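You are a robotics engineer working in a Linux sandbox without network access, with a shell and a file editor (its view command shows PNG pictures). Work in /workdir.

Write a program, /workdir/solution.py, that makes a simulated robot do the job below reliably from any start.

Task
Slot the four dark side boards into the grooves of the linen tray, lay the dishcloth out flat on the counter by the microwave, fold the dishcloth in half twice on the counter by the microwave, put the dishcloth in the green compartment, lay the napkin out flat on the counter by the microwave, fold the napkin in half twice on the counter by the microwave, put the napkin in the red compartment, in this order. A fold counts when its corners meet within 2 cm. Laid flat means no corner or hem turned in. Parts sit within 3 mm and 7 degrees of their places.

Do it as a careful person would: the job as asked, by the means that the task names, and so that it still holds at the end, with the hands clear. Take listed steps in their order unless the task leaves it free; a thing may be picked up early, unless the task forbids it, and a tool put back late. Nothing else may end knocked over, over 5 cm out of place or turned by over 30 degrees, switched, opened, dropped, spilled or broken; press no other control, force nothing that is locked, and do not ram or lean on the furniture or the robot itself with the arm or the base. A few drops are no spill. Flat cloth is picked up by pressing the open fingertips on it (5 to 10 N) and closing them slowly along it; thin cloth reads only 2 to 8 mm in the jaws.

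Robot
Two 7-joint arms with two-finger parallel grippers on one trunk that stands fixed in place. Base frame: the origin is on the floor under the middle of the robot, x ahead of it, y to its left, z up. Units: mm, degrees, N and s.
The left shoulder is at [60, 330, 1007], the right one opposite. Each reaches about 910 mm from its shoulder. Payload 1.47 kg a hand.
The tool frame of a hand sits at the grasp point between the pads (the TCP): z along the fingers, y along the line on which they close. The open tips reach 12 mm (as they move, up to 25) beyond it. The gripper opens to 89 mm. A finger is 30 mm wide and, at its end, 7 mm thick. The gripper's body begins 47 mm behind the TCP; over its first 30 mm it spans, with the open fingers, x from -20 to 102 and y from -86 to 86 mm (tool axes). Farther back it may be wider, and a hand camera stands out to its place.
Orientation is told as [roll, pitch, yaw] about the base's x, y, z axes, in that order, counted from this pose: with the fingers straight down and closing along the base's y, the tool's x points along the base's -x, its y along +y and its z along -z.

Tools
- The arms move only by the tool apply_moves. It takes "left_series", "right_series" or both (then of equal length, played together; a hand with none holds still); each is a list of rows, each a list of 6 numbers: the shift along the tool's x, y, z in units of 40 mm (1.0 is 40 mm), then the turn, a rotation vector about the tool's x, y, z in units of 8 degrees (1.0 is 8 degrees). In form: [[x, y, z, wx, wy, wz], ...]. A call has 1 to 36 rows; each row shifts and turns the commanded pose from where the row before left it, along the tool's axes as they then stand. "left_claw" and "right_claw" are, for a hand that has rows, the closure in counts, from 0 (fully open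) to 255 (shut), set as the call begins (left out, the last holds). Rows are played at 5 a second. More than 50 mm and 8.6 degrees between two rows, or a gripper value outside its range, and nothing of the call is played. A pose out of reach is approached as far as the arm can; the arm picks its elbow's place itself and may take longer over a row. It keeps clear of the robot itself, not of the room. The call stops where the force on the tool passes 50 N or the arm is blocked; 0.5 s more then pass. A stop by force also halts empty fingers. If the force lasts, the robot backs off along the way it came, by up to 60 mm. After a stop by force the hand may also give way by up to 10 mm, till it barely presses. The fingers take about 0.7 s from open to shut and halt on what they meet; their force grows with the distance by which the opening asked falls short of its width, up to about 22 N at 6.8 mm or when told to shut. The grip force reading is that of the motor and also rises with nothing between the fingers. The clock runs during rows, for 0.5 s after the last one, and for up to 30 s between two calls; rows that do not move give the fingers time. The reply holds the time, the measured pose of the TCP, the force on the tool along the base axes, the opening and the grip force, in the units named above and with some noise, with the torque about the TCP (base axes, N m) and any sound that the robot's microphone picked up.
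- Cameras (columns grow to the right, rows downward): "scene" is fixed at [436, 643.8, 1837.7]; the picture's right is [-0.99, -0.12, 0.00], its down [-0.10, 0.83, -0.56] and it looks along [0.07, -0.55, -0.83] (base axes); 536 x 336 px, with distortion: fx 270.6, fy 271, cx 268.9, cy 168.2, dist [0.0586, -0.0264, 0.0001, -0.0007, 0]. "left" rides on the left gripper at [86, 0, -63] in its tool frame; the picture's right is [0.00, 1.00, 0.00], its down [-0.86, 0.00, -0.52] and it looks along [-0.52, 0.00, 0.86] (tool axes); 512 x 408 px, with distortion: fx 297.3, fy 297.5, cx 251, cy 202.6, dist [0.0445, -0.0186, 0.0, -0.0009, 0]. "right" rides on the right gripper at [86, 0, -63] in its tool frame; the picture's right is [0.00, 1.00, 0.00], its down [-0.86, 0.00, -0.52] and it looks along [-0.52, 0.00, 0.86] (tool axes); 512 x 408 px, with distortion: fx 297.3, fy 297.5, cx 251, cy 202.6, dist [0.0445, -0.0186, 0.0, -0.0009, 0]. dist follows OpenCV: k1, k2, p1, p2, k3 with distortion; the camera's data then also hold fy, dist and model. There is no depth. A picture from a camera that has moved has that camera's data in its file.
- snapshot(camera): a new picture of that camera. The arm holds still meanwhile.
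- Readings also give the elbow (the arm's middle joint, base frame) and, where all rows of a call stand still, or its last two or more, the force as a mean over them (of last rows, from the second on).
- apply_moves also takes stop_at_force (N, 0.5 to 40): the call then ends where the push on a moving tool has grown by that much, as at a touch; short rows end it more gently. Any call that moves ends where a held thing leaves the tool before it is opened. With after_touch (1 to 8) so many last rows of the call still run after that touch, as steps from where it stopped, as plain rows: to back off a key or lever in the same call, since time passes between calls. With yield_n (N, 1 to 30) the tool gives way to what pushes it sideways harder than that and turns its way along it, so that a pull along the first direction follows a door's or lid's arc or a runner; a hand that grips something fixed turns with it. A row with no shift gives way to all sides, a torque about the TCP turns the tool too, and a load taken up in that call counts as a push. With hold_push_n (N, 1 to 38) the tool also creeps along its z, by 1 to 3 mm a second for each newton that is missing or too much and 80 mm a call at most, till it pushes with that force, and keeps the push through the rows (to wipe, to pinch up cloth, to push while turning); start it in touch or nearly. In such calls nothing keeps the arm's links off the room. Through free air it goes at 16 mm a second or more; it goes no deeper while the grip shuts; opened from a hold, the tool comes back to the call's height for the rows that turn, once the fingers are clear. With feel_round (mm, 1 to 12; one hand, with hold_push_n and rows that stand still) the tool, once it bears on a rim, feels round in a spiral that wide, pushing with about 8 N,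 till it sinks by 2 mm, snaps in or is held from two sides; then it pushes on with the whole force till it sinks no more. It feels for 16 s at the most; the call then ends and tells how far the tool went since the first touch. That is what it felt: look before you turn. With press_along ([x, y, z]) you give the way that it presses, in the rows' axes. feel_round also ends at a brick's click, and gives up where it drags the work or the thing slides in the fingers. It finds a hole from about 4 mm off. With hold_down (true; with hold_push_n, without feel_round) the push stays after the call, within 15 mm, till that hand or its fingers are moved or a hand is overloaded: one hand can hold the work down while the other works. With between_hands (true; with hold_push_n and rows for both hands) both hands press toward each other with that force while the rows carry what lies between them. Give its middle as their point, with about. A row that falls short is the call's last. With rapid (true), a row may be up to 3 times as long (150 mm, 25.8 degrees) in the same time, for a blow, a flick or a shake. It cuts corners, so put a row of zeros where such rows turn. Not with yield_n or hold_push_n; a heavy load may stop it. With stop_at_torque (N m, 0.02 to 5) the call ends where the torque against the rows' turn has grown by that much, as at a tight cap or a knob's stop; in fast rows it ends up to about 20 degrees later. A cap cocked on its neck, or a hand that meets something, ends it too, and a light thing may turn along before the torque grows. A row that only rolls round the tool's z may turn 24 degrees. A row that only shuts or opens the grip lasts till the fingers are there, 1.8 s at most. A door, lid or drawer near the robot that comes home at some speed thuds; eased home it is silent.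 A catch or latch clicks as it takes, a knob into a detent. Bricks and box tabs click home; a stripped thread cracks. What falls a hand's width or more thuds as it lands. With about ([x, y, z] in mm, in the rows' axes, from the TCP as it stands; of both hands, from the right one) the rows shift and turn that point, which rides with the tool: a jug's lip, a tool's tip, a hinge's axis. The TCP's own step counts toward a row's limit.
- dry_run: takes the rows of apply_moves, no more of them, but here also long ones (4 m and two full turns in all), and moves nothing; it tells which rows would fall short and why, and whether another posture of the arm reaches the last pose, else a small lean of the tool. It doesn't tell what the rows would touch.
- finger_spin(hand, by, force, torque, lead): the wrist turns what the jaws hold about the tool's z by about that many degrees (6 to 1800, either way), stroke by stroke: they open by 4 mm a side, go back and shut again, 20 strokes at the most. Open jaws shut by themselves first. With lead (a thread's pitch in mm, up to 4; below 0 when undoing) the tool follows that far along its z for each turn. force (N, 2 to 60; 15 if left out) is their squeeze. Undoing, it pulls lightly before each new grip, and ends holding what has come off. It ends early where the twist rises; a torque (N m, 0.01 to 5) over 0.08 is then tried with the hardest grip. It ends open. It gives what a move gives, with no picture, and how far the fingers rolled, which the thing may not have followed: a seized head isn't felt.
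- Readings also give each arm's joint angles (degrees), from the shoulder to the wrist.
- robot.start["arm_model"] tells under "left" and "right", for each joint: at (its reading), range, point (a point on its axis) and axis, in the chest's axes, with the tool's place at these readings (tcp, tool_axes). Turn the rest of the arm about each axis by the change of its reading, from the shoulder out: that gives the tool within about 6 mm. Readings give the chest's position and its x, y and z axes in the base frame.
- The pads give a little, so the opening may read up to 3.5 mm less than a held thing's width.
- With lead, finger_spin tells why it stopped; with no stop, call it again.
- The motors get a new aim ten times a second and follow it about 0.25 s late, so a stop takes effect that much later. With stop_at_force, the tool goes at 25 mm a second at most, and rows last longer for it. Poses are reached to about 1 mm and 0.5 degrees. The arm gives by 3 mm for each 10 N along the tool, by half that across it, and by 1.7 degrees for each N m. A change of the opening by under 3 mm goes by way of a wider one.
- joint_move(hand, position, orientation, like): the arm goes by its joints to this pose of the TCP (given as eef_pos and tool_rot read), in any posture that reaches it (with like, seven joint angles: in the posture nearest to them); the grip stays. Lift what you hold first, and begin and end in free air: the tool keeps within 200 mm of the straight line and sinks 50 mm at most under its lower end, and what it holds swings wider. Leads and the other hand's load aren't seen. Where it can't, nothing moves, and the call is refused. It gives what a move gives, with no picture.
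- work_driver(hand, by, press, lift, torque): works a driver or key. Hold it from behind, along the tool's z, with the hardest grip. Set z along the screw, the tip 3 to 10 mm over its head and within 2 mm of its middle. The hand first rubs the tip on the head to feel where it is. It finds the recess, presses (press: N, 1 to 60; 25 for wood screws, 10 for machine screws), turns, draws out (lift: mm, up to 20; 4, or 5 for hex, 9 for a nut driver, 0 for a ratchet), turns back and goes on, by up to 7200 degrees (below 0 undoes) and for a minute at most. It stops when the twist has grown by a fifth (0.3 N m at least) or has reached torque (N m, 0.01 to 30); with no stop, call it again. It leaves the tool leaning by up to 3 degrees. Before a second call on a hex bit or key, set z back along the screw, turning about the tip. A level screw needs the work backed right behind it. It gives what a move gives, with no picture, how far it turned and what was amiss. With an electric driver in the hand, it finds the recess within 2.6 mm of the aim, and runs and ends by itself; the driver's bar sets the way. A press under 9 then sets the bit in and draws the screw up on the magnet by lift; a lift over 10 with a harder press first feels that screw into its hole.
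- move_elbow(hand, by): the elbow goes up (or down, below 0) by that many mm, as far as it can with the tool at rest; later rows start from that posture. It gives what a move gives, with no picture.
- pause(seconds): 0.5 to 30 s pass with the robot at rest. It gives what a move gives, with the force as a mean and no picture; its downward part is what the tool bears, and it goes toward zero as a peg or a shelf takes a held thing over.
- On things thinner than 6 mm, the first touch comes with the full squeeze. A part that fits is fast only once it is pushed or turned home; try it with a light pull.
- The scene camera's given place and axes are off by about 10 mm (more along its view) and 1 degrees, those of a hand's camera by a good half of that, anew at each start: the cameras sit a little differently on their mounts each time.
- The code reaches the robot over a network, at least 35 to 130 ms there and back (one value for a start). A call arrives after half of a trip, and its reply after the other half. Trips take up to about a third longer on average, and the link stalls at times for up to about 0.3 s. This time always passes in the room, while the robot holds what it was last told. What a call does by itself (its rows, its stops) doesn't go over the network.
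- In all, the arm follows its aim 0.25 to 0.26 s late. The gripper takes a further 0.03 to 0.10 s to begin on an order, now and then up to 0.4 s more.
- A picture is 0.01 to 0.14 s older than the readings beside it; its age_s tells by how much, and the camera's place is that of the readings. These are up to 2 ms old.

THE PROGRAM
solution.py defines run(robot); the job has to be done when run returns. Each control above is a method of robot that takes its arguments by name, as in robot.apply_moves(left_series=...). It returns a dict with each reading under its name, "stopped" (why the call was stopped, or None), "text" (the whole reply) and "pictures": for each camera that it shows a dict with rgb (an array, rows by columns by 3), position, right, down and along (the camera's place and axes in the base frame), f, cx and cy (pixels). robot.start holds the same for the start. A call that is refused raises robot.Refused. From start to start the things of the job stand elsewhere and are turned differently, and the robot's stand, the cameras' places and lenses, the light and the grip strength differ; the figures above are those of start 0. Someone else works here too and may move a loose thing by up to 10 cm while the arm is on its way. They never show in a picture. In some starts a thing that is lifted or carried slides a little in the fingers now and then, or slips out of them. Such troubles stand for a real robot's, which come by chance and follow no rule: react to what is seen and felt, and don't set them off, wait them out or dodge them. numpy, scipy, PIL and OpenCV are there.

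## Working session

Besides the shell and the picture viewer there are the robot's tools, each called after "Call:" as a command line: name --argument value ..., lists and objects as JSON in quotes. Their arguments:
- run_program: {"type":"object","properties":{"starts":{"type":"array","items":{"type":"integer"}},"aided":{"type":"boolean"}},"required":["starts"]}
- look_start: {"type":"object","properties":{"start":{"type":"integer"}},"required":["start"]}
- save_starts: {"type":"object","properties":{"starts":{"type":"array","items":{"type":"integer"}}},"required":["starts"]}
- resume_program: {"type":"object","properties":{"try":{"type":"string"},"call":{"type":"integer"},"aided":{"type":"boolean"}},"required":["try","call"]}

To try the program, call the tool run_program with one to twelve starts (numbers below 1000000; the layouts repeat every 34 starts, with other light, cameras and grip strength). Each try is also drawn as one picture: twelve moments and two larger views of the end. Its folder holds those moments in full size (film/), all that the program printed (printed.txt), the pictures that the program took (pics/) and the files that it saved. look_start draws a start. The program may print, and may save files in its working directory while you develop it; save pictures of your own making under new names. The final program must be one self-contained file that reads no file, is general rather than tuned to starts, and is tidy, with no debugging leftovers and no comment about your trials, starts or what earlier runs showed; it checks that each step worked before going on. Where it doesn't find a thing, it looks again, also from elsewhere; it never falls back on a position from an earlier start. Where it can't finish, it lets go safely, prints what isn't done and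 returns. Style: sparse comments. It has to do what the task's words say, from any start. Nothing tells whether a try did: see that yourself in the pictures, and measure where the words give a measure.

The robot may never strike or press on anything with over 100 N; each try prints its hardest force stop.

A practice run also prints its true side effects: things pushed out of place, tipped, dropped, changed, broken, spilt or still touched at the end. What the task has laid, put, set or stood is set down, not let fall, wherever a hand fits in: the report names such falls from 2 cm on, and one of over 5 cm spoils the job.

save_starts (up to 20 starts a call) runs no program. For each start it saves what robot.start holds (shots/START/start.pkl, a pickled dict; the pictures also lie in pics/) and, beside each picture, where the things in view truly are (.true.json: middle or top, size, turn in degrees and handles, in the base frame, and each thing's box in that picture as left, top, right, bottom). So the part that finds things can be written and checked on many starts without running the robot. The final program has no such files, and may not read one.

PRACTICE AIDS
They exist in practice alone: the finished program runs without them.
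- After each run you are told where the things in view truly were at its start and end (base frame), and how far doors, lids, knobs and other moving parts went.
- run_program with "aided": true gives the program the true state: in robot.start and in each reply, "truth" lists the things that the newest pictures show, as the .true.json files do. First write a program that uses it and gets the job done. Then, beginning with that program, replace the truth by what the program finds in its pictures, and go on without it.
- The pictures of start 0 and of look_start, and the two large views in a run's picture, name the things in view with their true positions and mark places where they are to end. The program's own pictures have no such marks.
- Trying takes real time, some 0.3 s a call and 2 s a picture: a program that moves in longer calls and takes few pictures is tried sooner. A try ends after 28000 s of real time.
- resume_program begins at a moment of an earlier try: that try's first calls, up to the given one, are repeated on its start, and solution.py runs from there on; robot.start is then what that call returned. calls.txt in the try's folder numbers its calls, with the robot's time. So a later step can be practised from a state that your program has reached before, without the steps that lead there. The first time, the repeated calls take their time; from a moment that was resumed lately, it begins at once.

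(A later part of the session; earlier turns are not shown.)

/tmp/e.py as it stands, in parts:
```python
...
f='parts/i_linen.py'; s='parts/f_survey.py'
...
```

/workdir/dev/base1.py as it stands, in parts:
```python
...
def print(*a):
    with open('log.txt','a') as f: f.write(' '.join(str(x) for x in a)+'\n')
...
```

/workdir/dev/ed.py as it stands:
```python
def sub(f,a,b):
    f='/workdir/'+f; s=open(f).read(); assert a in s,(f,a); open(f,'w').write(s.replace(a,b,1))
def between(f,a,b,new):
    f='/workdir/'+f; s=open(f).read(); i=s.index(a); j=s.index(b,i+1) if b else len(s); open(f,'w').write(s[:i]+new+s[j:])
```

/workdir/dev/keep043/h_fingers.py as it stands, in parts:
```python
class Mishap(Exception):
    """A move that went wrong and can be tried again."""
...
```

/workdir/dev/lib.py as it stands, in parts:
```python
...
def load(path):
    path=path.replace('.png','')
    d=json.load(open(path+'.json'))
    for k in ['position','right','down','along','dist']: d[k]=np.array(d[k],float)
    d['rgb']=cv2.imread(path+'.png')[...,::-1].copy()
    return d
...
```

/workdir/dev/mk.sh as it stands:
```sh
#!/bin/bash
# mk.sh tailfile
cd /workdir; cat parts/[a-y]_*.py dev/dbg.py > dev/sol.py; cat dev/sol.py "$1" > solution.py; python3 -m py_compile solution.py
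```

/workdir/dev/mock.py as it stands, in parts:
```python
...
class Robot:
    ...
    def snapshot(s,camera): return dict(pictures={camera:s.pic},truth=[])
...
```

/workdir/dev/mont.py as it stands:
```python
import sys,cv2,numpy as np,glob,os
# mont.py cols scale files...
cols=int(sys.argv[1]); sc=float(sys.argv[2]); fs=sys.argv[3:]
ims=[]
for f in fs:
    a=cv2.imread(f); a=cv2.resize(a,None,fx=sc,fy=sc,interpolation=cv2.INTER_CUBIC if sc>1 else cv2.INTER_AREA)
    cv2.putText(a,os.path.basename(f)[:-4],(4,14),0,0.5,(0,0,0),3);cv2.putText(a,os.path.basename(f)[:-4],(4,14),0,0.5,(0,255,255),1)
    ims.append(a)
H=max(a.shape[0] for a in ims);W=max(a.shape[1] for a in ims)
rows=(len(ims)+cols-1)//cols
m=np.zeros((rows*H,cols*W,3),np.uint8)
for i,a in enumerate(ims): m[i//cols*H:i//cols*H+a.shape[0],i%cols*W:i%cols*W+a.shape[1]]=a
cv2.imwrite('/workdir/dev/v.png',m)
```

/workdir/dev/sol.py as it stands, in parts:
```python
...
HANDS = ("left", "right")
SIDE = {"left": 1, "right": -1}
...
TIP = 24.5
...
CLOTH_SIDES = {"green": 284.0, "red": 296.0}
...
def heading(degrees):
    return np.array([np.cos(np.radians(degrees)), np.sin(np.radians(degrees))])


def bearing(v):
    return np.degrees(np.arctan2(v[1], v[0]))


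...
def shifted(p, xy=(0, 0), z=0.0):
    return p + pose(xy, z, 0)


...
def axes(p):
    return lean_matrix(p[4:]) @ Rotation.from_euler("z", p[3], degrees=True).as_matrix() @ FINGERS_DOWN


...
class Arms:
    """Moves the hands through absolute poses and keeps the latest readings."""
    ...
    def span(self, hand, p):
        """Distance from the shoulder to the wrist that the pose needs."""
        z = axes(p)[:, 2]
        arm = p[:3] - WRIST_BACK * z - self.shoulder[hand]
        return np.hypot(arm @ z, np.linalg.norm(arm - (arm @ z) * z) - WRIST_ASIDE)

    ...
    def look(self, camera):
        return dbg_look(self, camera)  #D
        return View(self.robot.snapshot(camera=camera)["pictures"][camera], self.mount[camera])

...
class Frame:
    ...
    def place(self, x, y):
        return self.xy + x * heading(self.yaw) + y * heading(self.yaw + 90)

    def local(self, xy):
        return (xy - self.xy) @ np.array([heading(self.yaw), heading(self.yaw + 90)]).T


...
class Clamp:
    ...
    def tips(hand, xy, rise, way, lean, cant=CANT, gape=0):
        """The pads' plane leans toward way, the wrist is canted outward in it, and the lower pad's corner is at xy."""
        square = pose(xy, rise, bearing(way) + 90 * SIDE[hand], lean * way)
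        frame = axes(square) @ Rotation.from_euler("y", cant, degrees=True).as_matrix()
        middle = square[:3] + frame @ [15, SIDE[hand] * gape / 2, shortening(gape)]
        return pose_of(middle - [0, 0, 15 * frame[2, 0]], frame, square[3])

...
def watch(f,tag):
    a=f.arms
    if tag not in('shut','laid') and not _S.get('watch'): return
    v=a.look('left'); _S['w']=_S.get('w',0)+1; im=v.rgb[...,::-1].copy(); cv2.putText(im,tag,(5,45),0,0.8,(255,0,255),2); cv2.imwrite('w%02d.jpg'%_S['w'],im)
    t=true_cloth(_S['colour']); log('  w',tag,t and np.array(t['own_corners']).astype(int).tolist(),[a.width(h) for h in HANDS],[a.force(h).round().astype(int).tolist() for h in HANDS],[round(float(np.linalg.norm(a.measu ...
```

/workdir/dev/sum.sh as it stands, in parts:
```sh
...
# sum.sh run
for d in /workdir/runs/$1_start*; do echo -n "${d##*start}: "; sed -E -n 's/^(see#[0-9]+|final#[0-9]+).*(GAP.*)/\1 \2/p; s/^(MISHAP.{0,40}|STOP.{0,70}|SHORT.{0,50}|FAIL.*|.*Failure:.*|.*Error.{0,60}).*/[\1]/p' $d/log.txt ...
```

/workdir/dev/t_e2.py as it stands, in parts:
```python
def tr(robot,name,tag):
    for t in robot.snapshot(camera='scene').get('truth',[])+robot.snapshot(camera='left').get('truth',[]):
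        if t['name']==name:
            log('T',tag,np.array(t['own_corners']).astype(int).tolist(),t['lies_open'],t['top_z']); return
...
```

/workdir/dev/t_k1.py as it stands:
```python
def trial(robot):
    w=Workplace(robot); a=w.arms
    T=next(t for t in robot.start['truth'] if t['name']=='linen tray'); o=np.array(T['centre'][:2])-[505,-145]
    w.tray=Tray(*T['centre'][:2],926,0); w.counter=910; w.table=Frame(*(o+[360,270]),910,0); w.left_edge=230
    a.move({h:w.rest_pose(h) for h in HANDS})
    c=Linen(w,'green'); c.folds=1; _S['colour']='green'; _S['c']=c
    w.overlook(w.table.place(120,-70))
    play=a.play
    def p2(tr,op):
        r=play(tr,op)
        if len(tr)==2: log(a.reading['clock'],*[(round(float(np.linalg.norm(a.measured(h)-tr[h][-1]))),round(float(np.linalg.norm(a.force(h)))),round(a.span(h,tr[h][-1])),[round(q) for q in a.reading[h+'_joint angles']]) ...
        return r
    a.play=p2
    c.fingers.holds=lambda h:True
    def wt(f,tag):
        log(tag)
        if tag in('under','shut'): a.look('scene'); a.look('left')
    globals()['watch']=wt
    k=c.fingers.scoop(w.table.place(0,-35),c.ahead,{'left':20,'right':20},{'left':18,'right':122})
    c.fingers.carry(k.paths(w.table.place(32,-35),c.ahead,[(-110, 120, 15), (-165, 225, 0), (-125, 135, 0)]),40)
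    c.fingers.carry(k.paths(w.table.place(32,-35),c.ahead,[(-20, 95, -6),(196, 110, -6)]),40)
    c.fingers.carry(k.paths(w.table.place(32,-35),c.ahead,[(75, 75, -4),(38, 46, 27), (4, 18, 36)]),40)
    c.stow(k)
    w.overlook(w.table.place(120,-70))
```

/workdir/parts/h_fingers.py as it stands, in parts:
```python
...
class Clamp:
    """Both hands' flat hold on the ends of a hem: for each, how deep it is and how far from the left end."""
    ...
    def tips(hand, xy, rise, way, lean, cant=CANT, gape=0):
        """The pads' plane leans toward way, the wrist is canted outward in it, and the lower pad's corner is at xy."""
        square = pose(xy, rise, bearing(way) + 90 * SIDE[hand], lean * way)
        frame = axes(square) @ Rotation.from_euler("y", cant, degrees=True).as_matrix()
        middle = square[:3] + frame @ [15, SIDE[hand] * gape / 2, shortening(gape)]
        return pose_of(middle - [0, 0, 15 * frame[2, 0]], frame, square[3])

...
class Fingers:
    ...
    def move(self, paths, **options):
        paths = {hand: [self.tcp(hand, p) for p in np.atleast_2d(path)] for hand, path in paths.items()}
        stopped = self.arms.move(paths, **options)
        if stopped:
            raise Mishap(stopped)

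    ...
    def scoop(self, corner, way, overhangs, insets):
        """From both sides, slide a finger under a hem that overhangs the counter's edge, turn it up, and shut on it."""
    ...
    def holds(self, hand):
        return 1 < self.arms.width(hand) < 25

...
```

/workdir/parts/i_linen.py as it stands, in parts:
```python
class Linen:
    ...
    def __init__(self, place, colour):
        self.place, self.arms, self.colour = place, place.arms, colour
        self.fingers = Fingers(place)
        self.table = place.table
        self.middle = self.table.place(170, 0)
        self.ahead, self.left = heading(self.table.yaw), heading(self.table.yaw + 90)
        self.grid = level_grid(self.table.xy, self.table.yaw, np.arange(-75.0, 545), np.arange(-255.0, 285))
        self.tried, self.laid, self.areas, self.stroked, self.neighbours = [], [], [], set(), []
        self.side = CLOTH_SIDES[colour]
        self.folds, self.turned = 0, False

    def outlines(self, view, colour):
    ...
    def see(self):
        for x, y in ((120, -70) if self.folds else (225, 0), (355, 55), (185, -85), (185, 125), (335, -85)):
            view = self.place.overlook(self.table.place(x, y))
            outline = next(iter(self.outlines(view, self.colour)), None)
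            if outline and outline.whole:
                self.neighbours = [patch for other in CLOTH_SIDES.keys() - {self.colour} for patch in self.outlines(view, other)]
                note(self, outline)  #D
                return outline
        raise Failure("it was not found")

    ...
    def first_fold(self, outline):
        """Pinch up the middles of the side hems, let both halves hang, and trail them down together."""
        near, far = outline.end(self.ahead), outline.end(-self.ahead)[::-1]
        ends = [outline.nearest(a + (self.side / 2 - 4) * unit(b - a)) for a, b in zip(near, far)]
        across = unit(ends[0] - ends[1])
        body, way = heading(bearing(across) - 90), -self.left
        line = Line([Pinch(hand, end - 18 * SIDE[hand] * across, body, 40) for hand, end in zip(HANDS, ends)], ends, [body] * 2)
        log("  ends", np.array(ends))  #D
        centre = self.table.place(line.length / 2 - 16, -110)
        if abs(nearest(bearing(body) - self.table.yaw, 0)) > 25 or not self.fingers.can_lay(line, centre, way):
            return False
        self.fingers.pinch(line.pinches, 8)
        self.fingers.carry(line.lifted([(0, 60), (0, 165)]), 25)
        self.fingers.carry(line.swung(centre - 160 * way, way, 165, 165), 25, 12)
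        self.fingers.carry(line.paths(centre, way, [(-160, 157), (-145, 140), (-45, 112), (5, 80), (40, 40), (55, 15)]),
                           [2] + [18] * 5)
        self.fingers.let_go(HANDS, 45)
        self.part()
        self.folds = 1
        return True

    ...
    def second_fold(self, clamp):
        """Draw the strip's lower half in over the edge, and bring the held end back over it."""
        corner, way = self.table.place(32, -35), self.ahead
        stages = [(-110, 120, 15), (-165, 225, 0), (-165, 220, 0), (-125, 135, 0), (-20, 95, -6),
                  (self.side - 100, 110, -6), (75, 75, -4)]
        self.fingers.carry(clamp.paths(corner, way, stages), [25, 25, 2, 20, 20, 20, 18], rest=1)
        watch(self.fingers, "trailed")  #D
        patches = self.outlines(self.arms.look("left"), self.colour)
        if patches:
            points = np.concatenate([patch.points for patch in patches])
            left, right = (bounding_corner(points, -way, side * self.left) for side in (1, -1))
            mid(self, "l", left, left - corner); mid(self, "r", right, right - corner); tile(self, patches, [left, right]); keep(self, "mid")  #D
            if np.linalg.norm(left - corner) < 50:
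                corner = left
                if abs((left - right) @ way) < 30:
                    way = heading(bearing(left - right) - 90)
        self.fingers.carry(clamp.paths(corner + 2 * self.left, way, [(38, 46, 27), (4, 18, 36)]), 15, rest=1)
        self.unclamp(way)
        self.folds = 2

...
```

Call:
run_program --starts '[0,15,14,33,7]' --aided true

```text
start 0: the program ran to its end; ended at 9 s after 4 calls; force stops 0; side effects: none; picture: runs/046_start0/film.png
truly, at the start (base frame, mm): side board middle [509.0, -393.0, 942.0], turned -4.0 degrees; side board middle [506.0, -427.0, 942.0], turned -4.0 degrees; side board middle [504.0, -461.0, 942.0], turned -4.0 degrees; side board middle [501.0, -495.0, 942.0], turned -4.0 degrees; dishcloth middle [631.0, 150.0, 929.0], its own corners [[591.0, 243.0, 929.0], [699.0, 179.0, 911.0], [693.0, 146.0, 920.0], [516.0, 171.0, 911.0]], 26% lying open; counter by the microwave top [630.0, 250.0, 910.0], turned -90.0 degrees; green compartment top [502.0, -242.0, 926.0], turned -90.0 degrees; napkin middle [775.0, 393.0, 933.0], its own corners [[786.0, 369.0, 911.0], [751.0, 288.0, 913.0], [796.0, 324.0, 911.0], [776.0, 477.0, 911.0]], 20% lying open; red compartment top [502.0, -48.0, 926.0], turned -90.0 degrees; linen tray middle [505.0, -145.0, 933.0], turned -90.0 degrees; slotted rack middle [505.0, -444.0, 918.0], turned -94.0 degrees
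truly, at the end (base frame, mm): side board middle [509.0, -393.0, 942.0], turned -4.0 degrees; side board middle [506.0, -427.0, 942.0], turned -4.0 degrees; side board middle [504.0, -461.0, 942.0], turned -4.0 degrees; side board middle [501.0, -495.0, 942.0], turned -4.0 degrees; dishcloth middle [631.0, 150.0, 929.0], its own corners [[591.0, 243.0, 929.0], [699.0, 179.0, 911.0], [693.0, 146.0, 920.0], [516.0, 171.0, 911.0]], 26% lying open; counter by the microwave top [630.0, 250.0, 910.0], turned -90.0 degrees; green compartment top [502.0, -242.0, 926.0], turned -90.0 degrees; napkin middle [775.0, 393.0, 933.0], its own corners [[786.0, 369.0, 911.0], [751.0, 288.0, 913.0], [796.0, 324.0, 911.0], [776.0, 477.0, 911.0]], 20% lying open; red compartment top [502.0, -48.0, 926.0], turned -90.0 degrees; linen tray middle [505.0, -145.0, 933.0], turned -90.0 degrees; left cabinet drawer middle [592.0, 205.0, 778.0], slid to 0.0 (shut 0.0, open 475.0); bread slice middle [710.0, -113.0, 928.0]
truly, parts that move: left cabinet drawer slides from 0 (shut) to 475 (open) mm: 0 at the start, 0 to 0 on the way, 0 at the end

start 15: the program ran to its end; ended at 10 s after 4 calls; force stops 0; side effects: none; picture: runs/046_start15/film.png
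truly, at the start (base frame, mm): side board middle [441.0, -349.0, 942.0], turned -3.0 degrees; side board middle [439.0, -383.0, 942.0], turned -3.0 degrees; side board middle [437.0, -417.0, 942.0], turned -3.0 degrees; side board middle [435.0, -451.0, 942.0], turned -3.0 degrees; dishcloth middle [581.0, 200.0, 929.0], its own corners [[541.0, 293.0, 929.0], [649.0, 229.0, 911.0], [643.0, 196.0, 920.0], [466.0, 221.0, 911.0]], 26% lying open; counter by the microwave top [580.0, 300.0, 910.0], turned -90.0 degrees; green compartment top [452.0, -192.0, 926.0], turned -90.0 degrees; napkin middle [725.0, 443.0, 933.0], its own corners [[736.0, 419.0, 911.0], [701.0, 338.0, 913.0], [746.0, 374.0, 911.0], [726.0, 527.0, 911.0]], 20% lying open; red compartment top [452.0, 2.0, 926.0], turned -90.0 degrees; linen tray middle [455.0, -95.0, 933.0], turned -90.0 degrees; slotted rack middle [438.0, -400.0, 918.0], turned -93.0 degrees; bread slice middle [662.0, -219.0, 928.0]; bread slice middle [660.0, -63.0, 928.0]; plastic board middle [720.0, -140.0, 915.0], turned -90.0 degrees
truly, at the end (base frame, mm): side board middle [449.0, -350.0, 942.0], turned -5.0 degrees; side board middle [443.0, -383.0, 942.0], turned -4.0 degrees; side board middle [441.0, -417.0, 942.0], turned -4.0 degrees; side board middle [439.0, -451.0, 942.0], turned -4.0 degrees; dishcloth middle [581.0, 200.0, 929.0], its own corners [[541.0, 293.0, 929.0], [649.0, 229.0, 911.0], [643.0, 196.0, 920.0], [466.0, 221.0, 911.0]], 26% lying open; counter by the microwave top [580.0, 300.0, 910.0], turned -90.0 degrees; green compartment top [452.0, -191.0, 926.0], turned -90.0 degrees; napkin middle [725.0, 443.0, 933.0], its own corners [[736.0, 419.0, 911.0], [701.0, 338.0, 913.0], [746.0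, 374.0, 911.0], [726.0, 527.0, 911.0]], 20% lying open; red compartment top [452.0, 3.0, 926.0], turned -90.0 degrees; linen tray middle [455.0, -94.0, 933.0], turned -90.0 degrees; left cabinet drawer middle [542.0, 255.0, 778.0], slid to 0.0 (shut 0.0, open 475.0); bread slice middle [660.0, -63.0, 928.0]
truly, parts that move: left cabinet drawer slides from 0 (shut) to 475 (open) mm: 0 at the start, 0 to 0 on the way, 0 at the end

start 14: the program ran to its end; ended at 11 s after 4 calls; force stops 0; side effects: none; picture: runs/046_start14/film.png
truly, at the start (base frame, mm): side board middle [454.0, -439.0, 942.0], turned 5.0 degrees; side board middle [457.0, -473.0, 942.0], turned 5.0 degrees; side board middle [460.0, -507.0, 942.0], turned 5.0 degrees; side board middle [463.0, -540.0, 942.0], turned 5.0 degrees; dishcloth middle [581.0, 100.0, 929.0], its own corners [[541.0, 193.0, 929.0], [648.0, 129.0, 911.0], [643.0, 96.0, 920.0], [466.0, 121.0, 911.0]], 26% lying open; counter by the microwave top [580.0, 200.0, 910.0], turned -90.0 degrees; green compartment top [452.0, -292.0, 926.0], turned -90.0 degrees; napkin middle [725.0, 343.0, 933.0], its own corners [[736.0, 319.0, 911.0], [701.0, 238.0, 913.0], [746.0, 274.0, 911.0], [726.0, 427.0, 911.0]], 20% lying open; red compartment top [452.0, -98.0, 926.0], turned -90.0 degrees; linen tray middle [455.0, -195.0, 933.0], turned -90.0 degrees; slotted rack middle [458.0, -490.0, 918.0], turned -85.0 degrees; bread slice middle [660.0, -163.0, 928.0]; bread slice middle [662.0, -319.0, 928.0]
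truly, at the end (base frame, mm): side board middle [454.0, -439.0, 942.0], turned 5.0 degrees; side board middle [457.0, -473.0, 942.0], turned 5.0 degrees; side board middle [460.0, -507.0, 942.0], turned 5.0 degrees; side board middle [463.0, -540.0, 942.0], turned 5.0 degrees; dishcloth middle [581.0, 100.0, 929.0], its own corners [[541.0, 193.0, 929.0], [648.0, 129.0, 911.0], [643.0, 96.0, 920.0], [466.0, 121.0, 911.0]], 26% lying open; counter by the microwave top [580.0, 200.0, 910.0], turned -90.0 degrees; green compartment top [453.0, -291.0, 926.0], turned -90.0 degrees; napkin middle [725.0, 343.0, 933.0], its own corners [[736.0, 319.0, 911.0], [701.0, 238.0, 913.0], [746.0, 274.0, 911.0], [726.0, 427.0, 911.0]], 20% lying open; red compartment top [453.0, -97.0, 926.0], turned -90.0 degrees; linen tray middle [456.0, -194.0, 933.0], turned -90.0 degrees; left cabinet drawer middle [542.0, 155.0, 778.0], slid to 0.0 (shut 0.0, open 475.0); bread slice middle [660.0, -163.0, 928.0]
truly, parts that move: left cabinet drawer slides from 0 (shut) to 475 (open) mm: 0 at the start, 0 to 0 on the way, 0 at the end

start 33: the program ran to its end; ended at 11 s after 4 calls; force stops 0; side effects: none; picture: runs/046_start33/film.png
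truly, at the start (base frame, mm): side board middle [516.0, -280.0, 942.0], turned 2.0 degrees; side board middle [517.0, -314.0, 942.0], turned 2.0 degrees; side board middle [518.0, -348.0, 942.0], turned 2.0 degrees; side board middle [520.0, -382.0, 942.0], turned 2.0 degrees; dishcloth middle [631.0, 250.0, 929.0], its own corners [[591.0, 343.0, 929.0], [698.0, 279.0, 911.0], [693.0, 246.0, 920.0], [516.0, 271.0, 911.0]], 26% lying open; counter by the microwave top [630.0, 350.0, 910.0], turned -90.0 degrees; green compartment top [502.0, -142.0, 926.0], turned -90.0 degrees; napkin middle [775.0, 493.0, 933.0], its own corners [[786.0, 469.0, 911.0], [751.0, 388.0, 913.0], [796.0, 424.0, 911.0], [776.0, 577.0, 911.0]], 20% lying open; red compartment top [502.0, 52.0, 926.0], turned -90.0 degrees; linen tray middle [505.0, -45.0, 933.0], turned -90.0 degrees
truly, at the end (base frame, mm): side board middle [516.0, -280.0, 942.0], turned 2.0 degrees; side board middle [517.0, -314.0, 942.0], turned 2.0 degrees; side board middle [518.0, -348.0, 942.0], turned 2.0 degrees; side board middle [520.0, -382.0, 942.0], turned 2.0 degrees; dishcloth middle [631.0, 250.0, 929.0], its own corners [[591.0, 343.0, 929.0], [698.0, 279.0, 911.0], [693.0, 246.0, 920.0], [516.0, 271.0, 911.0]], 26% lying open; counter by the microwave top [630.0, 350.0, 910.0], turned -90.0 degrees; green compartment top [502.0, -142.0, 926.0], turned -90.0 degrees; napkin middle [775.0, 493.0, 933.0], its own corners [[786.0, 469.0, 911.0], [751.0, 388.0, 913.0], [796.0, 424.0, 911.0], [776.0, 577.0, 911.0]], 20% lying open; red compartment top [502.0, 52.0, 926.0], turned -90.0 degrees; linen tray middle [505.0, -45.0, 933.0], turned -90.0 degrees; left cabinet drawer middle [592.0, 305.0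, 778.0], slid to 0.0 (shut 0.0, open 475.0); bread slice middle [710.0, -13.0, 928.0]
truly, parts that move: left cabinet drawer slides from 0 (shut) to 475 (open) mm: 0 at the start, 0 to 0 on the way, 0 at the end

start 7: the program ran to its end; ended at 10 s after 4 calls; force stops 0; side effects: none; picture: runs/046_start7/film.png
truly, at the start (base frame, mm): side board middle [539.0, -344.0, 942.0], turned -2.0 degrees; side board middle [538.0, -378.0, 942.0], turned -2.0 degrees; side board middle [537.0, -412.0, 942.0], turned -2.0 degrees; side board middle [536.0, -446.0, 942.0], turned -2.0 degrees; dishcloth middle [681.0, 200.0, 929.0], its own corners [[641.0, 293.0, 929.0], [749.0, 229.0, 911.0], [743.0, 196.0, 920.0], [566.0, 221.0, 911.0]], 26% lying open; counter by the microwave top [680.0, 300.0, 910.0], turned -90.0 degrees; green compartment top [552.0, -192.0, 926.0], turned -90.0 degrees; napkin middle [825.0, 443.0, 933.0], its own corners [[836.0, 419.0, 911.0], [801.0, 338.0, 913.0], [846.0, 374.0, 911.0], [826.0, 527.0, 911.0]], 20% lying open; red compartment top [552.0, 2.0, 926.0], turned -90.0 degrees; linen tray middle [555.0, -95.0, 933.0], turned -90.0 degrees; slotted rack middle [538.0, -395.0, 918.0], turned -92.0 degrees
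truly, at the end (base frame, mm): side board middle [539.0, -344.0, 942.0], turned -2.0 degrees; side board middle [538.0, -378.0, 942.0], turned -2.0 degrees; side board middle [537.0, -412.0, 942.0], turned -2.0 degrees; side board middle [536.0, -446.0, 942.0], turned -2.0 degrees; dishcloth middle [681.0, 200.0, 929.0], its own corners [[641.0, 293.0, 929.0], [749.0, 229.0, 911.0], [743.0, 196.0, 920.0], [566.0, 221.0, 911.0]], 26% lying open; counter by the microwave top [680.0, 300.0, 910.0], turned -90.0 degrees; green compartment top [552.0, -192.0, 926.0], turned -90.0 degrees; napkin middle [825.0, 443.0, 933.0], its own corners [[836.0, 419.0, 911.0], [801.0, 338.0, 913.0], [846.0, 374.0, 911.0], [826.0, 527.0, 911.0]], 20% lying open; red compartment top [552.0, 2.0, 926.0], turned -90.0 degrees; linen tray middle [555.0, -95.0, 933.0], turned -90.0 degrees; left cabinet drawer middle [642.0, 255.0, 778.0], slid to 0.0 (shut 0.0, open 475.0); bread slice middle [760.0, -63.0, 928.0]
truly, parts that move: left cabinet drawer slides from 0 (shut) to 475 (open) mm: 0 at the start, 0 to 0 on the way, 0 at the end
```

```bash
cd /workdir; for s in 0 15 14 33 7; do echo == $s; grep -v "^  \|^$" runs/046_start$s/log.txt | head -3 | cut -c1-330; done; ls runs/046_start0/film; python3 dev/mont.py 2 0.7 $(ls runs/046_start0/film/* | sed -n '12p') $(ls runs/046_start15/film/* | sed -n '12p')
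```

```text
== 0
STOP 8.60 stopped in row 17 (right hand): the arm was blocked (forearm on something outside); the commanded pose is now the measured one
8.60 (90, 1, 196, [28, -97, -107, 163, -29, 65, -139]) (91, 1, 272, [136, -83, -105, 168, -8, -47, -142])
^^^^^^^^^^^^^^^^^^^^^^^^^^^^^^^^^^^^^^^^^^^^^^^^^^^^^^^^
== 15
STOP 9.50 stopped in row 17 (right hand): the arm was blocked (forearm on something outside); the commanded pose is now the measured one
9.50 (87, 0, 203, [14, -100, -105, 159, -28, 83, -141]) (89, 1, 293, [167, -63, -115, 163, -16, -70, -115])
^^^^^^^^^^^^^^^^^^^^^^^^^^^^^^^^^^^^^^^^^^^^^^^^^^^^^^^^
== 14
STOP 11.10 stopped in row 19 (right hand): the arm was blocked (forearm on something outside); the commanded pose is now the measured one
11.10 (67, 1, 137, [11, -88, -125, 176, -39, 66, -159]) (80, 1, 207, [157, -60, -132, 174, -41, -76, -125])
^^^^^^^^^^^^^^^^^^^^^^^^^^^^^^^^^^^^^^^^^^^^^^^^^^^^^^^^
== 33
STOP 10.70 stopped in row 18 (right hand): the arm was blocked (forearm on something outside); the commanded pose is now the measured one
10.70 (73, 1, 266, [30, -100, -104, 148, -25, 76, -151]) (77, 1, 357, [172, -69, -117, 148, -18, -64, -123])
^^^^^^^^^^^^^^^^^^^^^^^^^^^^^^^^^^^^^^^^^^^^^^^^^^^^^^^^
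== 7
STOP 9.70 stopped in row 19 (right hand): the arm was blocked (forearm on something outside); the commanded pose is now the measured one
9.70 (59, 1, 260, [42, -94, -110, 152, -22, 57, -164]) (67, 1, 338, [151, -91, -110, 152, -17, -51, -155])
^^^^^^^^^^^^^^^^^^^^^^^^^^^^^^^^^^^^^^^^^^^^^^^^^^^^^^^^
00_0s.png
01_0s.png
02_0s.png
03_9s.png
04_9s.png
05_9s.png
06_9s.png
07_9s.png
08_9s.png
09_9s.png
10_9s.png
11_9s.png
```

View /workdir/dev/v.png

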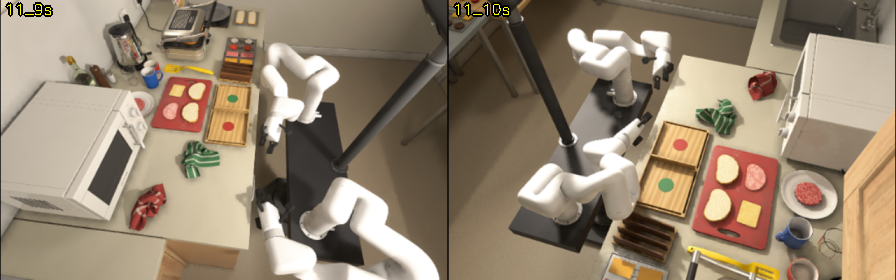

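```bash
cd /workdir; cat > dev/fk.py <<'P'
import pickle,numpy as np
from scipy.spatial.transform import Rotation as R
S=pickle.load(open('/workdir/shots/0/start.pkl','rb')); M=S['arm_model']; C=np.array(S['chest position'])
def fk(h,q):
    m=M[h]; P=np.array(m['point'],float); A=np.array(m['axis'],float); t=np.array(m['tcp'],float); F=np.array(m['tool_axes'],float)
    for i in range(7):
        r=R.from_rotvec(A[i]*(q[i]-m['at'][i]),degrees=True)
        P[i+1:]=r.apply(P[i+1:]-P[i])+P[i] if i<6 else P[i+1:]
        if i<6: A[i+1:]=r.apply(A[i+1:])
        t=r.apply(t-P[i])+P[i]; F=r.apply(F)
    return P+C,A,t+C,F.T
if __name__=='__main__':
    print(M['right']['range'])
    for h,q in (('left',[28,-97,-107,163,-29,65,-139]),('right',[136,-83,-105,168,-8,-47,-142]),('right',[167,-63,-115,163,-16,-70,-115]),('right',M['right']['at'])):
        P,A,t,F=fk(h,q); print(h,P.round().astype(int).tolist(),t.round(),F[:,2].round(2))
P
python3 dev/fk.py; python3 - <<'P'
import cv2
a=cv2.imread('/workdir/runs/046_start0/film.png'); print(a.shape); h=a.shape[0]
cv2.imwrite('/workdir/dev/v.png',cv2.resize(a[int(h*0.58):],None,fx=0.7,fy=0.7,interpolation=cv2.INTER_AREA))
P
grep -h "^shut r\|^crease r" runs/045_start{26,48,15}/log.txt | sed -E 's/ t [0-9.]+ rt [0-9]+//; s/ F .* q / /' | head -8
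```

```text
[[-175.0, 175.0], [-116.0, 118.0], [-175.0, 175.0], [-3.0, 181.0], [-175.0, 175.0], [-95.0, 178.0], [-175.0, 175.0]]
left [[60, 330, 1007], [60, 330, 1007], [-197, 467, 971], [-171, 510, 956], [179, 512, 943], [179, 512, 943], [276, 436, 936]] [312. 293. 913.] [ 0.24 -0.96 -0.16]
right [[60, -330, 1007], [60, -330, 1007], [269, -532, 1043], [306, -497, 1029], [180, -178, 953], [180, -178, 953], [276, -102, 940]] [311.  41. 912.] [ 0.23  0.96 -0.18]
right [[60, -330, 1007], [60, -330, 1007], [314, -389, 1140], [335, -345, 1120], [138, -137, 916], [138, -137, 916], [226, -54, 938]] [263.  89. 910.] [ 0.24  0.95 -0.18]
right [[60, -330, 1007], [60, -330, 1007], [0, -463, 1262], [37, -434, 1285], [282, -245, 1452], [282, -245, 1452], [340, -195, 1355]] [ 340. -195. 1205.] [ 0. -0. -1.]
(1000, 1280, 3)
shut r [641.4, 313.1, 936.2, -113.7, 20.8, 53.0] [42, 63, 10, 49, 42, 20, -58]
shut r [543.5, 127.9, 936.3, -92.7, 0.0, 0.1] [32, 45, 21, 60, -15, 78, -37]
crease r [381.1, 91.8, 936.3, -179.9, 0.1, 0.2] [47, 13, 6, 106, -2, 61, 54]
shut r [454.9, 167.7, 935.5, -142.6, -1.2, 2.4] [20, 42, 48, 75, -29, 74, 29]
shut r [412.0, 159.4, 935.8, -269.7, 1.5, 0.4] [27, 31, 36, 86, -20, 68, 156]
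shut r [585.5, 106.7, 935.7, -135.0, -1.3, 1.8] [29, 51, 22, 49, -15, 82, 0]
shut r [425.9, 144.1, 935.6, -269.9, 1.5, 0.2] [20, 32, 43, 87, -24, 69, 157]
shut r [651.3, 86.8, 937.1, -177.0, 8.3, 2.5] [34, 52, 4, 47, -7, 73, 35]
```

View /workdir/dev/v.png

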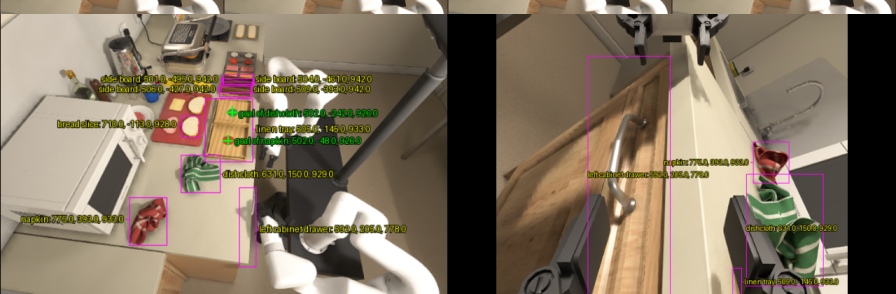

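```bash
cd /workdir; python3 - <<'P'
import sys; sys.path.insert(0,'dev')
from ed import *
between('parts/h_fingers.py','    def scoop(','    def holds(','''    def scoop(self, corner, way, overhangs, insets):
        """From both sides, slide a finger under a hem that overhangs the counter's edge, turn it up, and shut on it."""
        left = heading(bearing(way) + 90)

        def go(gape, *stages, **options):
            """A stage is a shift ahead and aside, a rise, a lean, and both hands' cants."""
            self.move({hand: [Clamp.tips(hand, corner + ahead * way + (aside * SIDE[hand] - insets[hand]) * left,
                                         rise, way, lean, cants[index], gape) for ahead, aside, rise, lean, cants in stages]
                       for index, hand in enumerate(HANDS)}, grip=gape, **options)

        flat, steep = (72, 58), (Clamp.CANT, Clamp.CANT)
        go(70, (0, 110, 170, 10, (45, 20)), (0, 80, 70, 25, (72, 36)), (-12, 50, 0, 70, flat), (-4, 42, -34, 70, flat),
           (-4, 0, -34, 70, flat), step=[70, 45, 30, 17, 14], turn=16)
        watch(self, "under")  #D
        go(70, (-6, 0, -22, 70, flat), (-12, 0, -12, 70, flat), (-11, 0, -4, 70, flat), (-3, 0, -3, 66, flat),
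           (-2, 0, 1, 50, (72, 53)), step=7, turn=10)
        watch(self, "raised")  #D
        go(44, (-2, 0, 2, 35, (72, 45)), (-2, 0, 2, 35, steep), step=8, turn=10)
        for gape in (26, 12, 0):
            go(gape, (-2, 0, 2, 35, steep))
        watch(self, "shut")  #D
        if not all(map(self.holds, HANDS)):
            go(30, (-14, 0, -5, 35, steep), (-25, 30, 25, 35, steep), (-20, 50, 120, 10, steep), step=30)
            raise Mishap("the hem was missed")
        return Clamp({hand: overhangs[hand] - 3 for hand in HANDS}, insets)

''')
P
dev/mk.sh dev/t_k1.py
```

```text
(no output)
```

Call:
run_program --starts '[15,14,33]' --aided true

```text
start 15: the program ran to its end; ended at 11 s after 5 calls; force stops 0; side effects: none; picture: runs/047_start15/film.png
truly, at the start (base frame, mm): side board middle [441.0, -349.0, 942.0], turned -3.0 degrees; side board middle [439.0, -383.0, 942.0], turned -3.0 degrees; side board middle [437.0, -417.0, 942.0], turned -3.0 degrees; side board middle [435.0, -451.0, 942.0], turned -3.0 degrees; dishcloth middle [581.0, 200.0, 929.0], its own corners [[541.0, 293.0, 929.0], [649.0, 229.0, 911.0], [643.0, 196.0, 920.0], [466.0, 221.0, 911.0]], 26% lying open; counter by the microwave top [580.0, 300.0, 910.0], turned -90.0 degrees; green compartment top [452.0, -192.0, 926.0], turned -90.0 degrees; napkin middle [725.0, 443.0, 933.0], its own corners [[736.0, 419.0, 911.0], [701.0, 338.0, 913.0], [746.0, 374.0, 911.0], [726.0, 527.0, 911.0]], 20% lying open; red compartment top [452.0, 2.0, 926.0], turned -90.0 degrees; linen tray middle [455.0, -95.0, 933.0], turned -90.0 degrees; slotted rack middle [438.0, -400.0, 918.0], turned -93.0 degrees; bread slice middle [662.0, -219.0, 928.0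]; bread slice middle [660.0, -63.0, 928.0]; plastic board middle [720.0, -140.0, 915.0], turned -90.0 degrees
truly, at the end (base frame, mm): side board middle [441.0, -349.0, 942.0], turned -3.0 degrees; side board middle [439.0, -383.0, 942.0], turned -3.0 degrees; side board middle [437.0, -417.0, 942.0], turned -3.0 degrees; side board middle [435.0, -451.0, 942.0], turned -3.0 degrees; dishcloth middle [581.0, 200.0, 929.0], its own corners [[541.0, 293.0, 929.0], [649.0, 229.0, 911.0], [643.0, 196.0, 920.0], [466.0, 221.0, 911.0]], 26% lying open; counter by the microwave top [580.0, 300.0, 910.0], turned -90.0 degrees; green compartment top [452.0, -192.0, 926.0], turned -90.0 degrees; napkin middle [725.0, 443.0, 933.0], its own corners [[736.0, 419.0, 911.0], [701.0, 338.0, 913.0], [746.0, 374.0, 911.0], [726.0, 527.0, 911.0]], 20% lying open; red compartment top [452.0, 2.0, 926.0], turned -90.0 degrees; left cabinet drawer middle [542.0, 255.0, 778.0], slid to 0.0 (shut 0.0, open 475.0); linen tray middle [455.0, -95.0, 933.0], turned -90.0 degrees; left cabinet door middle [344.0, 254.0, 438.0], turned to 0.0 degrees (shut 0.0, open 108.0)
truly, parts that move: left cabinet drawer slides from 0 (shut) to 475 (open) mm: 0 at the start, 0 to 0 on the way, 0 at the end; left cabinet door turns from 0 (shut) to 108 (open) degrees: 0 at the start, 0 to 0 on the way, 0 at the end

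start 14: the program ran to its end; ended at 9 s after 5 calls; force stops 0; side effects: none; picture: runs/047_start14/film.png
truly, at the start (base frame, mm): side board middle [454.0, -439.0, 942.0], turned 5.0 degrees; side board middle [457.0, -473.0, 942.0], turned 5.0 degrees; side board middle [460.0, -507.0, 942.0], turned 5.0 degrees; side board middle [463.0, -540.0, 942.0], turned 5.0 degrees; dishcloth middle [581.0, 100.0, 929.0], its own corners [[541.0, 193.0, 929.0], [648.0, 129.0, 911.0], [643.0, 96.0, 920.0], [466.0, 121.0, 911.0]], 26% lying open; counter by the microwave top [580.0, 200.0, 910.0], turned -90.0 degrees; green compartment top [452.0, -292.0, 926.0], turned -90.0 degrees; napkin middle [725.0, 343.0, 933.0], its own corners [[736.0, 319.0, 911.0], [701.0, 238.0, 913.0], [746.0, 274.0, 911.0], [726.0, 427.0, 911.0]], 20% lying open; red compartment top [452.0, -98.0, 926.0], turned -90.0 degrees; linen tray middle [455.0, -195.0, 933.0], turned -90.0 degrees; slotted rack middle [458.0, -490.0, 918.0], turned -85.0 degrees; bread slice middle [660.0, -163.0, 928.0]; bread slice middle [662.0, -319.0, 928.0]
truly, at the end (base frame, mm): side board middle [454.0, -439.0, 942.0], turned 5.0 degrees; side board middle [457.0, -473.0, 942.0], turned 5.0 degrees; side board middle [460.0, -507.0, 942.0], turned 5.0 degrees; side board middle [463.0, -540.0, 942.0], turned 5.0 degrees; dishcloth middle [581.0, 100.0, 929.0], its own corners [[541.0, 193.0, 929.0], [648.0, 129.0, 911.0], [643.0, 96.0, 920.0], [466.0, 121.0, 911.0]], 26% lying open; counter by the microwave top [580.0, 200.0, 910.0], turned -90.0 degrees; green compartment top [452.0, -292.0, 926.0], turned -90.0 degrees; napkin middle [725.0, 343.0, 933.0], its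 own corners [[736.0, 319.0, 911.0], [701.0, 238.0, 913.0], [746.0, 274.0, 911.0], [726.0, 427.0, 911.0]], 20% lying open; red compartment top [452.0, -98.0, 926.0], turned -90.0 degrees; linen tray middle [455.0, -195.0, 933.0], turned -90.0 degrees; left cabinet drawer middle [542.0, 155.0, 778.0], slid to 0.0 (shut 0.0, open 475.0); bread slice middle [660.0, -163.0, 928.0]
truly, parts that move: left cabinet drawer slides from 0 (shut) to 475 (open) mm: 0 at the start, 0 to 0 on the way, 0 at the end

start 33: the program ran to its end; ended at 10 s after 5 calls; force stops 0; side effects: none; picture: runs/047_start33/film.png
truly, at the start (base frame, mm): side board middle [516.0, -280.0, 942.0], turned 2.0 degrees; side board middle [517.0, -314.0, 942.0], turned 2.0 degrees; side board middle [518.0, -348.0, 942.0], turned 2.0 degrees; side board middle [520.0, -382.0, 942.0], turned 2.0 degrees; dishcloth middle [631.0, 250.0, 929.0], its own corners [[591.0, 343.0, 929.0], [698.0, 279.0, 911.0], [693.0, 246.0, 920.0], [516.0, 271.0, 911.0]], 26% lying open; counter by the microwave top [630.0, 350.0, 910.0], turned -90.0 degrees; green compartment top [502.0, -142.0, 926.0], turned -90.0 degrees; napkin middle [775.0, 493.0, 933.0], its own corners [[786.0, 469.0, 911.0], [751.0, 388.0, 913.0], [796.0, 424.0, 911.0], [776.0, 577.0, 911.0]], 20% lying open; red compartment top [502.0, 52.0, 926.0], turned -90.0 degrees; linen tray middle [505.0, -45.0, 933.0], turned -90.0 degrees
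truly, at the end (base frame, mm): side board middle [516.0, -280.0, 942.0], turned 2.0 degrees; side board middle [517.0, -314.0, 942.0], turned 2.0 degrees; side board middle [518.0, -348.0, 942.0], turned 2.0 degrees; side board middle [520.0, -382.0, 942.0], turned 2.0 degrees; dishcloth middle [631.0, 250.0, 929.0], its own corners [[591.0, 343.0, 929.0], [698.0, 279.0, 911.0], [693.0, 246.0, 920.0], [516.0, 271.0, 911.0]], 26% lying open; counter by the microwave top [630.0, 350.0, 910.0], turned -90.0 degrees; green compartment top [502.0, -142.0, 926.0], turned -90.0 degrees; napkin middle [775.0, 493.0, 933.0], its own corners [[786.0, 469.0, 911.0], [751.0, 388.0, 913.0], [796.0, 424.0, 911.0], [776.0, 577.0, 911.0]], 20% lying open; red compartment top [502.0, 52.0, 926.0], turned -90.0 degrees; left cabinet drawer middle [592.0, 305.0, 778.0], slid to 0.0 (shut 0.0, open 475.0); linen tray middle [505.0, -45.0, 933.0], turned -90.0 degrees; left cabinet door middle [394.0, 304.0, 438.0], turned to 0.0 degrees (shut 0.0, open 108.0)
truly, parts that move: left cabinet drawer slides from 0 (shut) to 475 (open) mm: 0 at the start, 0 to 0 on the way, 0 at the end; left cabinet door turns from 0 (shut) to 108 (open) degrees: 0 at the start, 0 to 0 on the way, 0 at the end
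```

```bash
cd /workdir; for s in 15 14 33; do echo == $s; grep -v "^  \|^$" runs/047_start$s/log.txt | sed 's/, /,/g' | head -26 | cut -c1-200; done
```

```text
== 15
10.70 (1,1,203,[12,-98,-128,164,-44,73,-161]) (1,2,300,[60,47,12,141,10,-89,-80])
under
e 1074,in scoop
KeyError: 'scene'
== 14
SHORT [276.0,179.0,850.0,36.0,25.0,-80.0] l t 9.30 rt 14 [267.4,230.1,885.2,35.8,24.4,-80.7] F [-1.0,0.0,0.5] w 69.90 0.00 q [12,-87,-126,176,-40,64,-164]
SHORT [273.0,56.0,851.0,-48.0,40.0,69.0] r t 9.30 rt 14 [265.5,3.7,901.1,-52.6,37.6,64.0] F [0.7,0.5,-0.6] w 70.10 0.00 q [63,27,-7,173,-3,-95,-66]
9.30 (63,1,137,[12,-87,-126,176,-40,64,-164]) (73,1,215,[63,27,-7,173,-3,-95,-66])
under
e 1074,in scoop
KeyError: 'scene'
== 33
9.70 (1,1,266,[29,-101,-118,153,-35,68,-160]) (1,1,367,[62,49,6,130,7,-78,-78])
under
e 1074,in scoop
KeyError: 'scene'
```

```bash
cd /workdir; cat > /tmp/k.py <<'P'
import sys; sys.path.insert(0,'/workdir/dev')
from fk import fk
from sol import *
def ik(h,p,q0):
    F=axes(p)
    def res(q):
        P,A,t,G=fk(h,q); return np.r_[t-p[:3],3*Rotation.from_matrix(F.T@G).as_rotvec(degrees=True),0.01*q[2],0.01*q[4]]
    return least_squares(res,q0).x
for off in ((0,0),(-50,50),(-50,-50)):
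    for L,c in ((70,58),(62,56),(56,54),(50,52)):
        t=Clamp.tips('right',np.array([356,113.])+off,-34,np.array([1.,0]),L,c,70); f=axes(t)
        p=shifted(t,-TIP*f[:2,2],910+15*abs(f[2,0])-TIP*f[2,2])
        print(off,L,c,ik('right',p,[60,47,12,141,10,-80,-80]).round())
P
python3 /tmp/k.py
```

```text
(0, 0) 70 58 [ 58.  46.  -0. 146.  -1. -92. -73.]
(0, 0) 62 56 [ 59.  40.   0. 149.   0. -84. -66.]
(0, 0) 56 54 [ 60.  35.  -0. 152.   1. -77. -61.]
(0, 0) 50 52 [ 60.  29.  -0. 153.   1. -69. -56.]
(-50, 50) 70 58 [ 70.  47.   2. 142.  12. -88. -72.]
(-50, 50) 62 56 [ 73.  41.   0. 145.  14. -80. -65.]
(-50, 50) 56 54 [ 75.  36.  -1. 147.  15. -73. -60.]
(-50, 50) 50 52 [ 77.  31.  -2. 148.  15. -65. -56.]
(-50, -50) 70 58 [  62.   48.    1.  156.    3. -103.  -72.]
(-50, -50) 62 56 [ 64.  41.   0. 160.   5. -95. -65.]
(-50, -50) 56 54 [ 65.  34.  -0. 163.   6. -88. -60.]
(-50, -50) 50 52 [ 66.  27.  -1. 165.   6. -79. -55.]
```

```bash
cd /workdir; sed -i 's|frame @ \[15, SIDE\[hand\] \* gape / 2, shortening(gape)\]|frame @ [15, -SIDE[hand] * gape / 2, shortening(gape)]|' parts/h_fingers.py; grep -n "gape / 2, short" parts/h_fingers.py; dev/mk.sh dev/t_k1.py; python3 /tmp/k.py; cat > /tmp/k2.py <<'P'
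import sys; sys.path.insert(0,'/workdir/dev')
from sol import *
class A: shoulder={'left':np.array([60,330,1007.])}
for off in ((0,0),(-50,50),(-50,-50)):
    o=[]
    for u,a,h,L,c,g in ((0,110,170,10,45,70),(0,80,70,25,72,70),(-12,50,0,70,72,70),(-4,0,-34,70,72,70),(-12,0,-12,70,72,70),(-11,0,-4,70,72,70),(-2,0,1,50,72,70),(-2,0,2,35,72,44),(-2,0,2,35,58,44),(-2,0,2,35,45,44),(-2,0,2,35,45,0),(-2,0,2,28,45,0),(-2,0,2,22,45,0)):
        t=Clamp.tips('left',np.array([360+u,217.+a])+off,h,np.array([1.,0]),L,c,g); f=axes(t)
        p=shifted(t,-TIP*f[:2,2],910+15*abs(f[2,0])-TIP*f[2,2]); o.append(round(Arms.span(A,'left',p)))
    print(off,o)
P
python3 /tmp/k2.py
```

```text
78:        middle = square[:3] + frame @ [15, -SIDE[hand] * gape / 2, shortening(gape)]
(0, 0) 70 58 [ 54.  31.   0. 150.  -6. -81. -73.]
(0, 0) 62 56 [ 53.  26.   1. 151.  -6. -72. -66.]
(0, 0) 56 54 [ 52.  22.   1. 152.  -6. -65. -61.]
(0, 0) 50 52 [ 50.  18.   1. 152.  -8. -57. -56.]
(-50, 50) 70 58 [ 68.  32.  -0. 147.   8. -78. -73.]
(-50, 50) 62 56 [ 68.  27.  -1. 148.   8. -70. -67.]
(-50, 50) 56 54 [ 68.  23.  -1. 148.   9. -63. -62.]
(-50, 50) 50 52 [ 68.  20.  -2. 149.   8. -55. -58.]
(-50, -50) 70 58 [ 57.  29.  -0. 162.  -2. -91. -73.]
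(-50, -50) 62 56 [ 56.  22.   0. 164.  -3. -81. -67.]
(-50, -50) 56 54 [ 55.  17.   0. 165.  -3. -73. -62.]
(-50, -50) 50 52 [ 54.  12.   1. 165.  -5. -64. -56.]
(0, 0) [385, 306, 213, 190, 180, 180, 208, 223, 181, 151, 131, 155, 176]
(-50, 50) [385, 312, 229, 193, 186, 185, 206, 220, 175, 139, 124, 145, 163]
(-50, -50) [335, 237, 143, 124, 111, 110, 140, 154, 116, 97, 75, 100, 122]
```

```bash
cd /workdir; python3 - <<'P'
import sys; sys.path.insert(0,'dev')
from ed import *
s=open('parts/h_fingers.py').read()
s=s.replace('(-2, 0, 2, 35, (72, 45)), (-2, 0, 2, 35, steep)','(-2, 0, 2, 30, (72, 45)), (-2, 0, 2, 30, steep)').replace('go(gape, (-2, 0, 2, 35, steep))','go(gape, (-2, 0, 2, 30, steep))').replace('(-14, 0, -5, 35, steep), (-25, 30, 25, 35, steep)','(-12, 0, -3, 26, steep), (-20, 30, 25, 22, steep)')
open('parts/h_fingers.py','w').write(s)
sub('parts/i_linen.py','''        self.side = CLOTH_SIDES[colour]
''','''        self.side = CLOTH_SIDES[colour]
        self.lane = max(self.table.local(self.arms.shoulder["left"][:2])[1] - 35, -35)
''')
sub('parts/i_linen.py','((120, -70) if self.folds','((120, self.lane - 35) if self.folds')
sub('parts/i_linen.py','line.length / 2 - 16, -110)','line.length / 2 - 16, self.lane - 75)')
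sub('parts/i_linen.py','self.table.place(32, -35), self.ahead','self.table.place(32, self.lane), self.ahead')
s=open('dev/t_k1.py').read().replace('place(0,-35)','place(0,c.lane)').replace('place(32,-35)','place(32,c.lane)').replace("a.look('scene'); a.look('left')","robot.snapshot(camera='scene')")
open('dev/t_k1.py','w').write(s)
P
dev/mk.sh dev/t_k1.py; grep -A2 -E "^see#(23|27|31) " runs/045_start26/log.txt | cut -c1-190; grep -A2 -E "^see#(7|11) " runs/043_start39/log.txt | cut -c1-190;  grep -A2 -E "^see#(6) " runs/043_start35/log.txt | cut -c1-190
```

```text
see#23 t 531.30 82684 [[386, 364, 911], [390, 76, 932], [661, 57, 911], [677, 341, 911]] 0.98 932 
  flat? 288 [285.0, 278.0] dent 4 [-1, 21, 1, 2]
  folded? [293.0, 296.0] 0.96
--
see#27 t 581.30 83338 [[343, 407, 900], [371, 120, 932], [649, 127, 911], [628, 412, 911]] 0.99 932 
  flat? 289 [285.0, 282.0] dent 6 [-2, 17, 3, 7]
  folded? [294.0, 300.0] 0.95
--
see#31 t 631.70 84535 [[394, 383, 911], [414, 92, 931], [693, 94, 911], [681, 378, 911]] 1.00 931 
  flat? 291 [288.0, 279.0] dent 3 [-1, 15, 5, 10]
  folded? [294.0, 296.0] 0.97
see#7 t 122.60 76405 [[676, 396, 915], [652, 125, 911], [370, 134, 911], [395, 415, 912]] 0.99 923 
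  flat? 276 [264.0, 278.0] dent 3 [2, 1, 23, 3]
  do spread 0.85 [[395.0, 411.0], [374.0, 137.0], 1.0]
--
see#11 t 171.70 77379 [[696, 386, 918], [667, 134, 911], [391, 118, 911], [412, 399, 912]] 0.99 924 
  flat? 278 [264.0, 280.0] dent 5 [3, 0, 33, 1]
  do spread 0.79 [[411.0, 395.0], [394.0, 120.0], 1.0]
see#6 t 114.30 74699 [[745, 163, 920], [467, 148, 911], [447, 429, 911], [731, 439, 911]] 0.98 920 
  flat? 273 [277.0, 270.0] dent 23 [3, 7, 12, 2]
  do spread 0.58 [[450.0, 427.0], [470.0, 150.0], 1.0]
```

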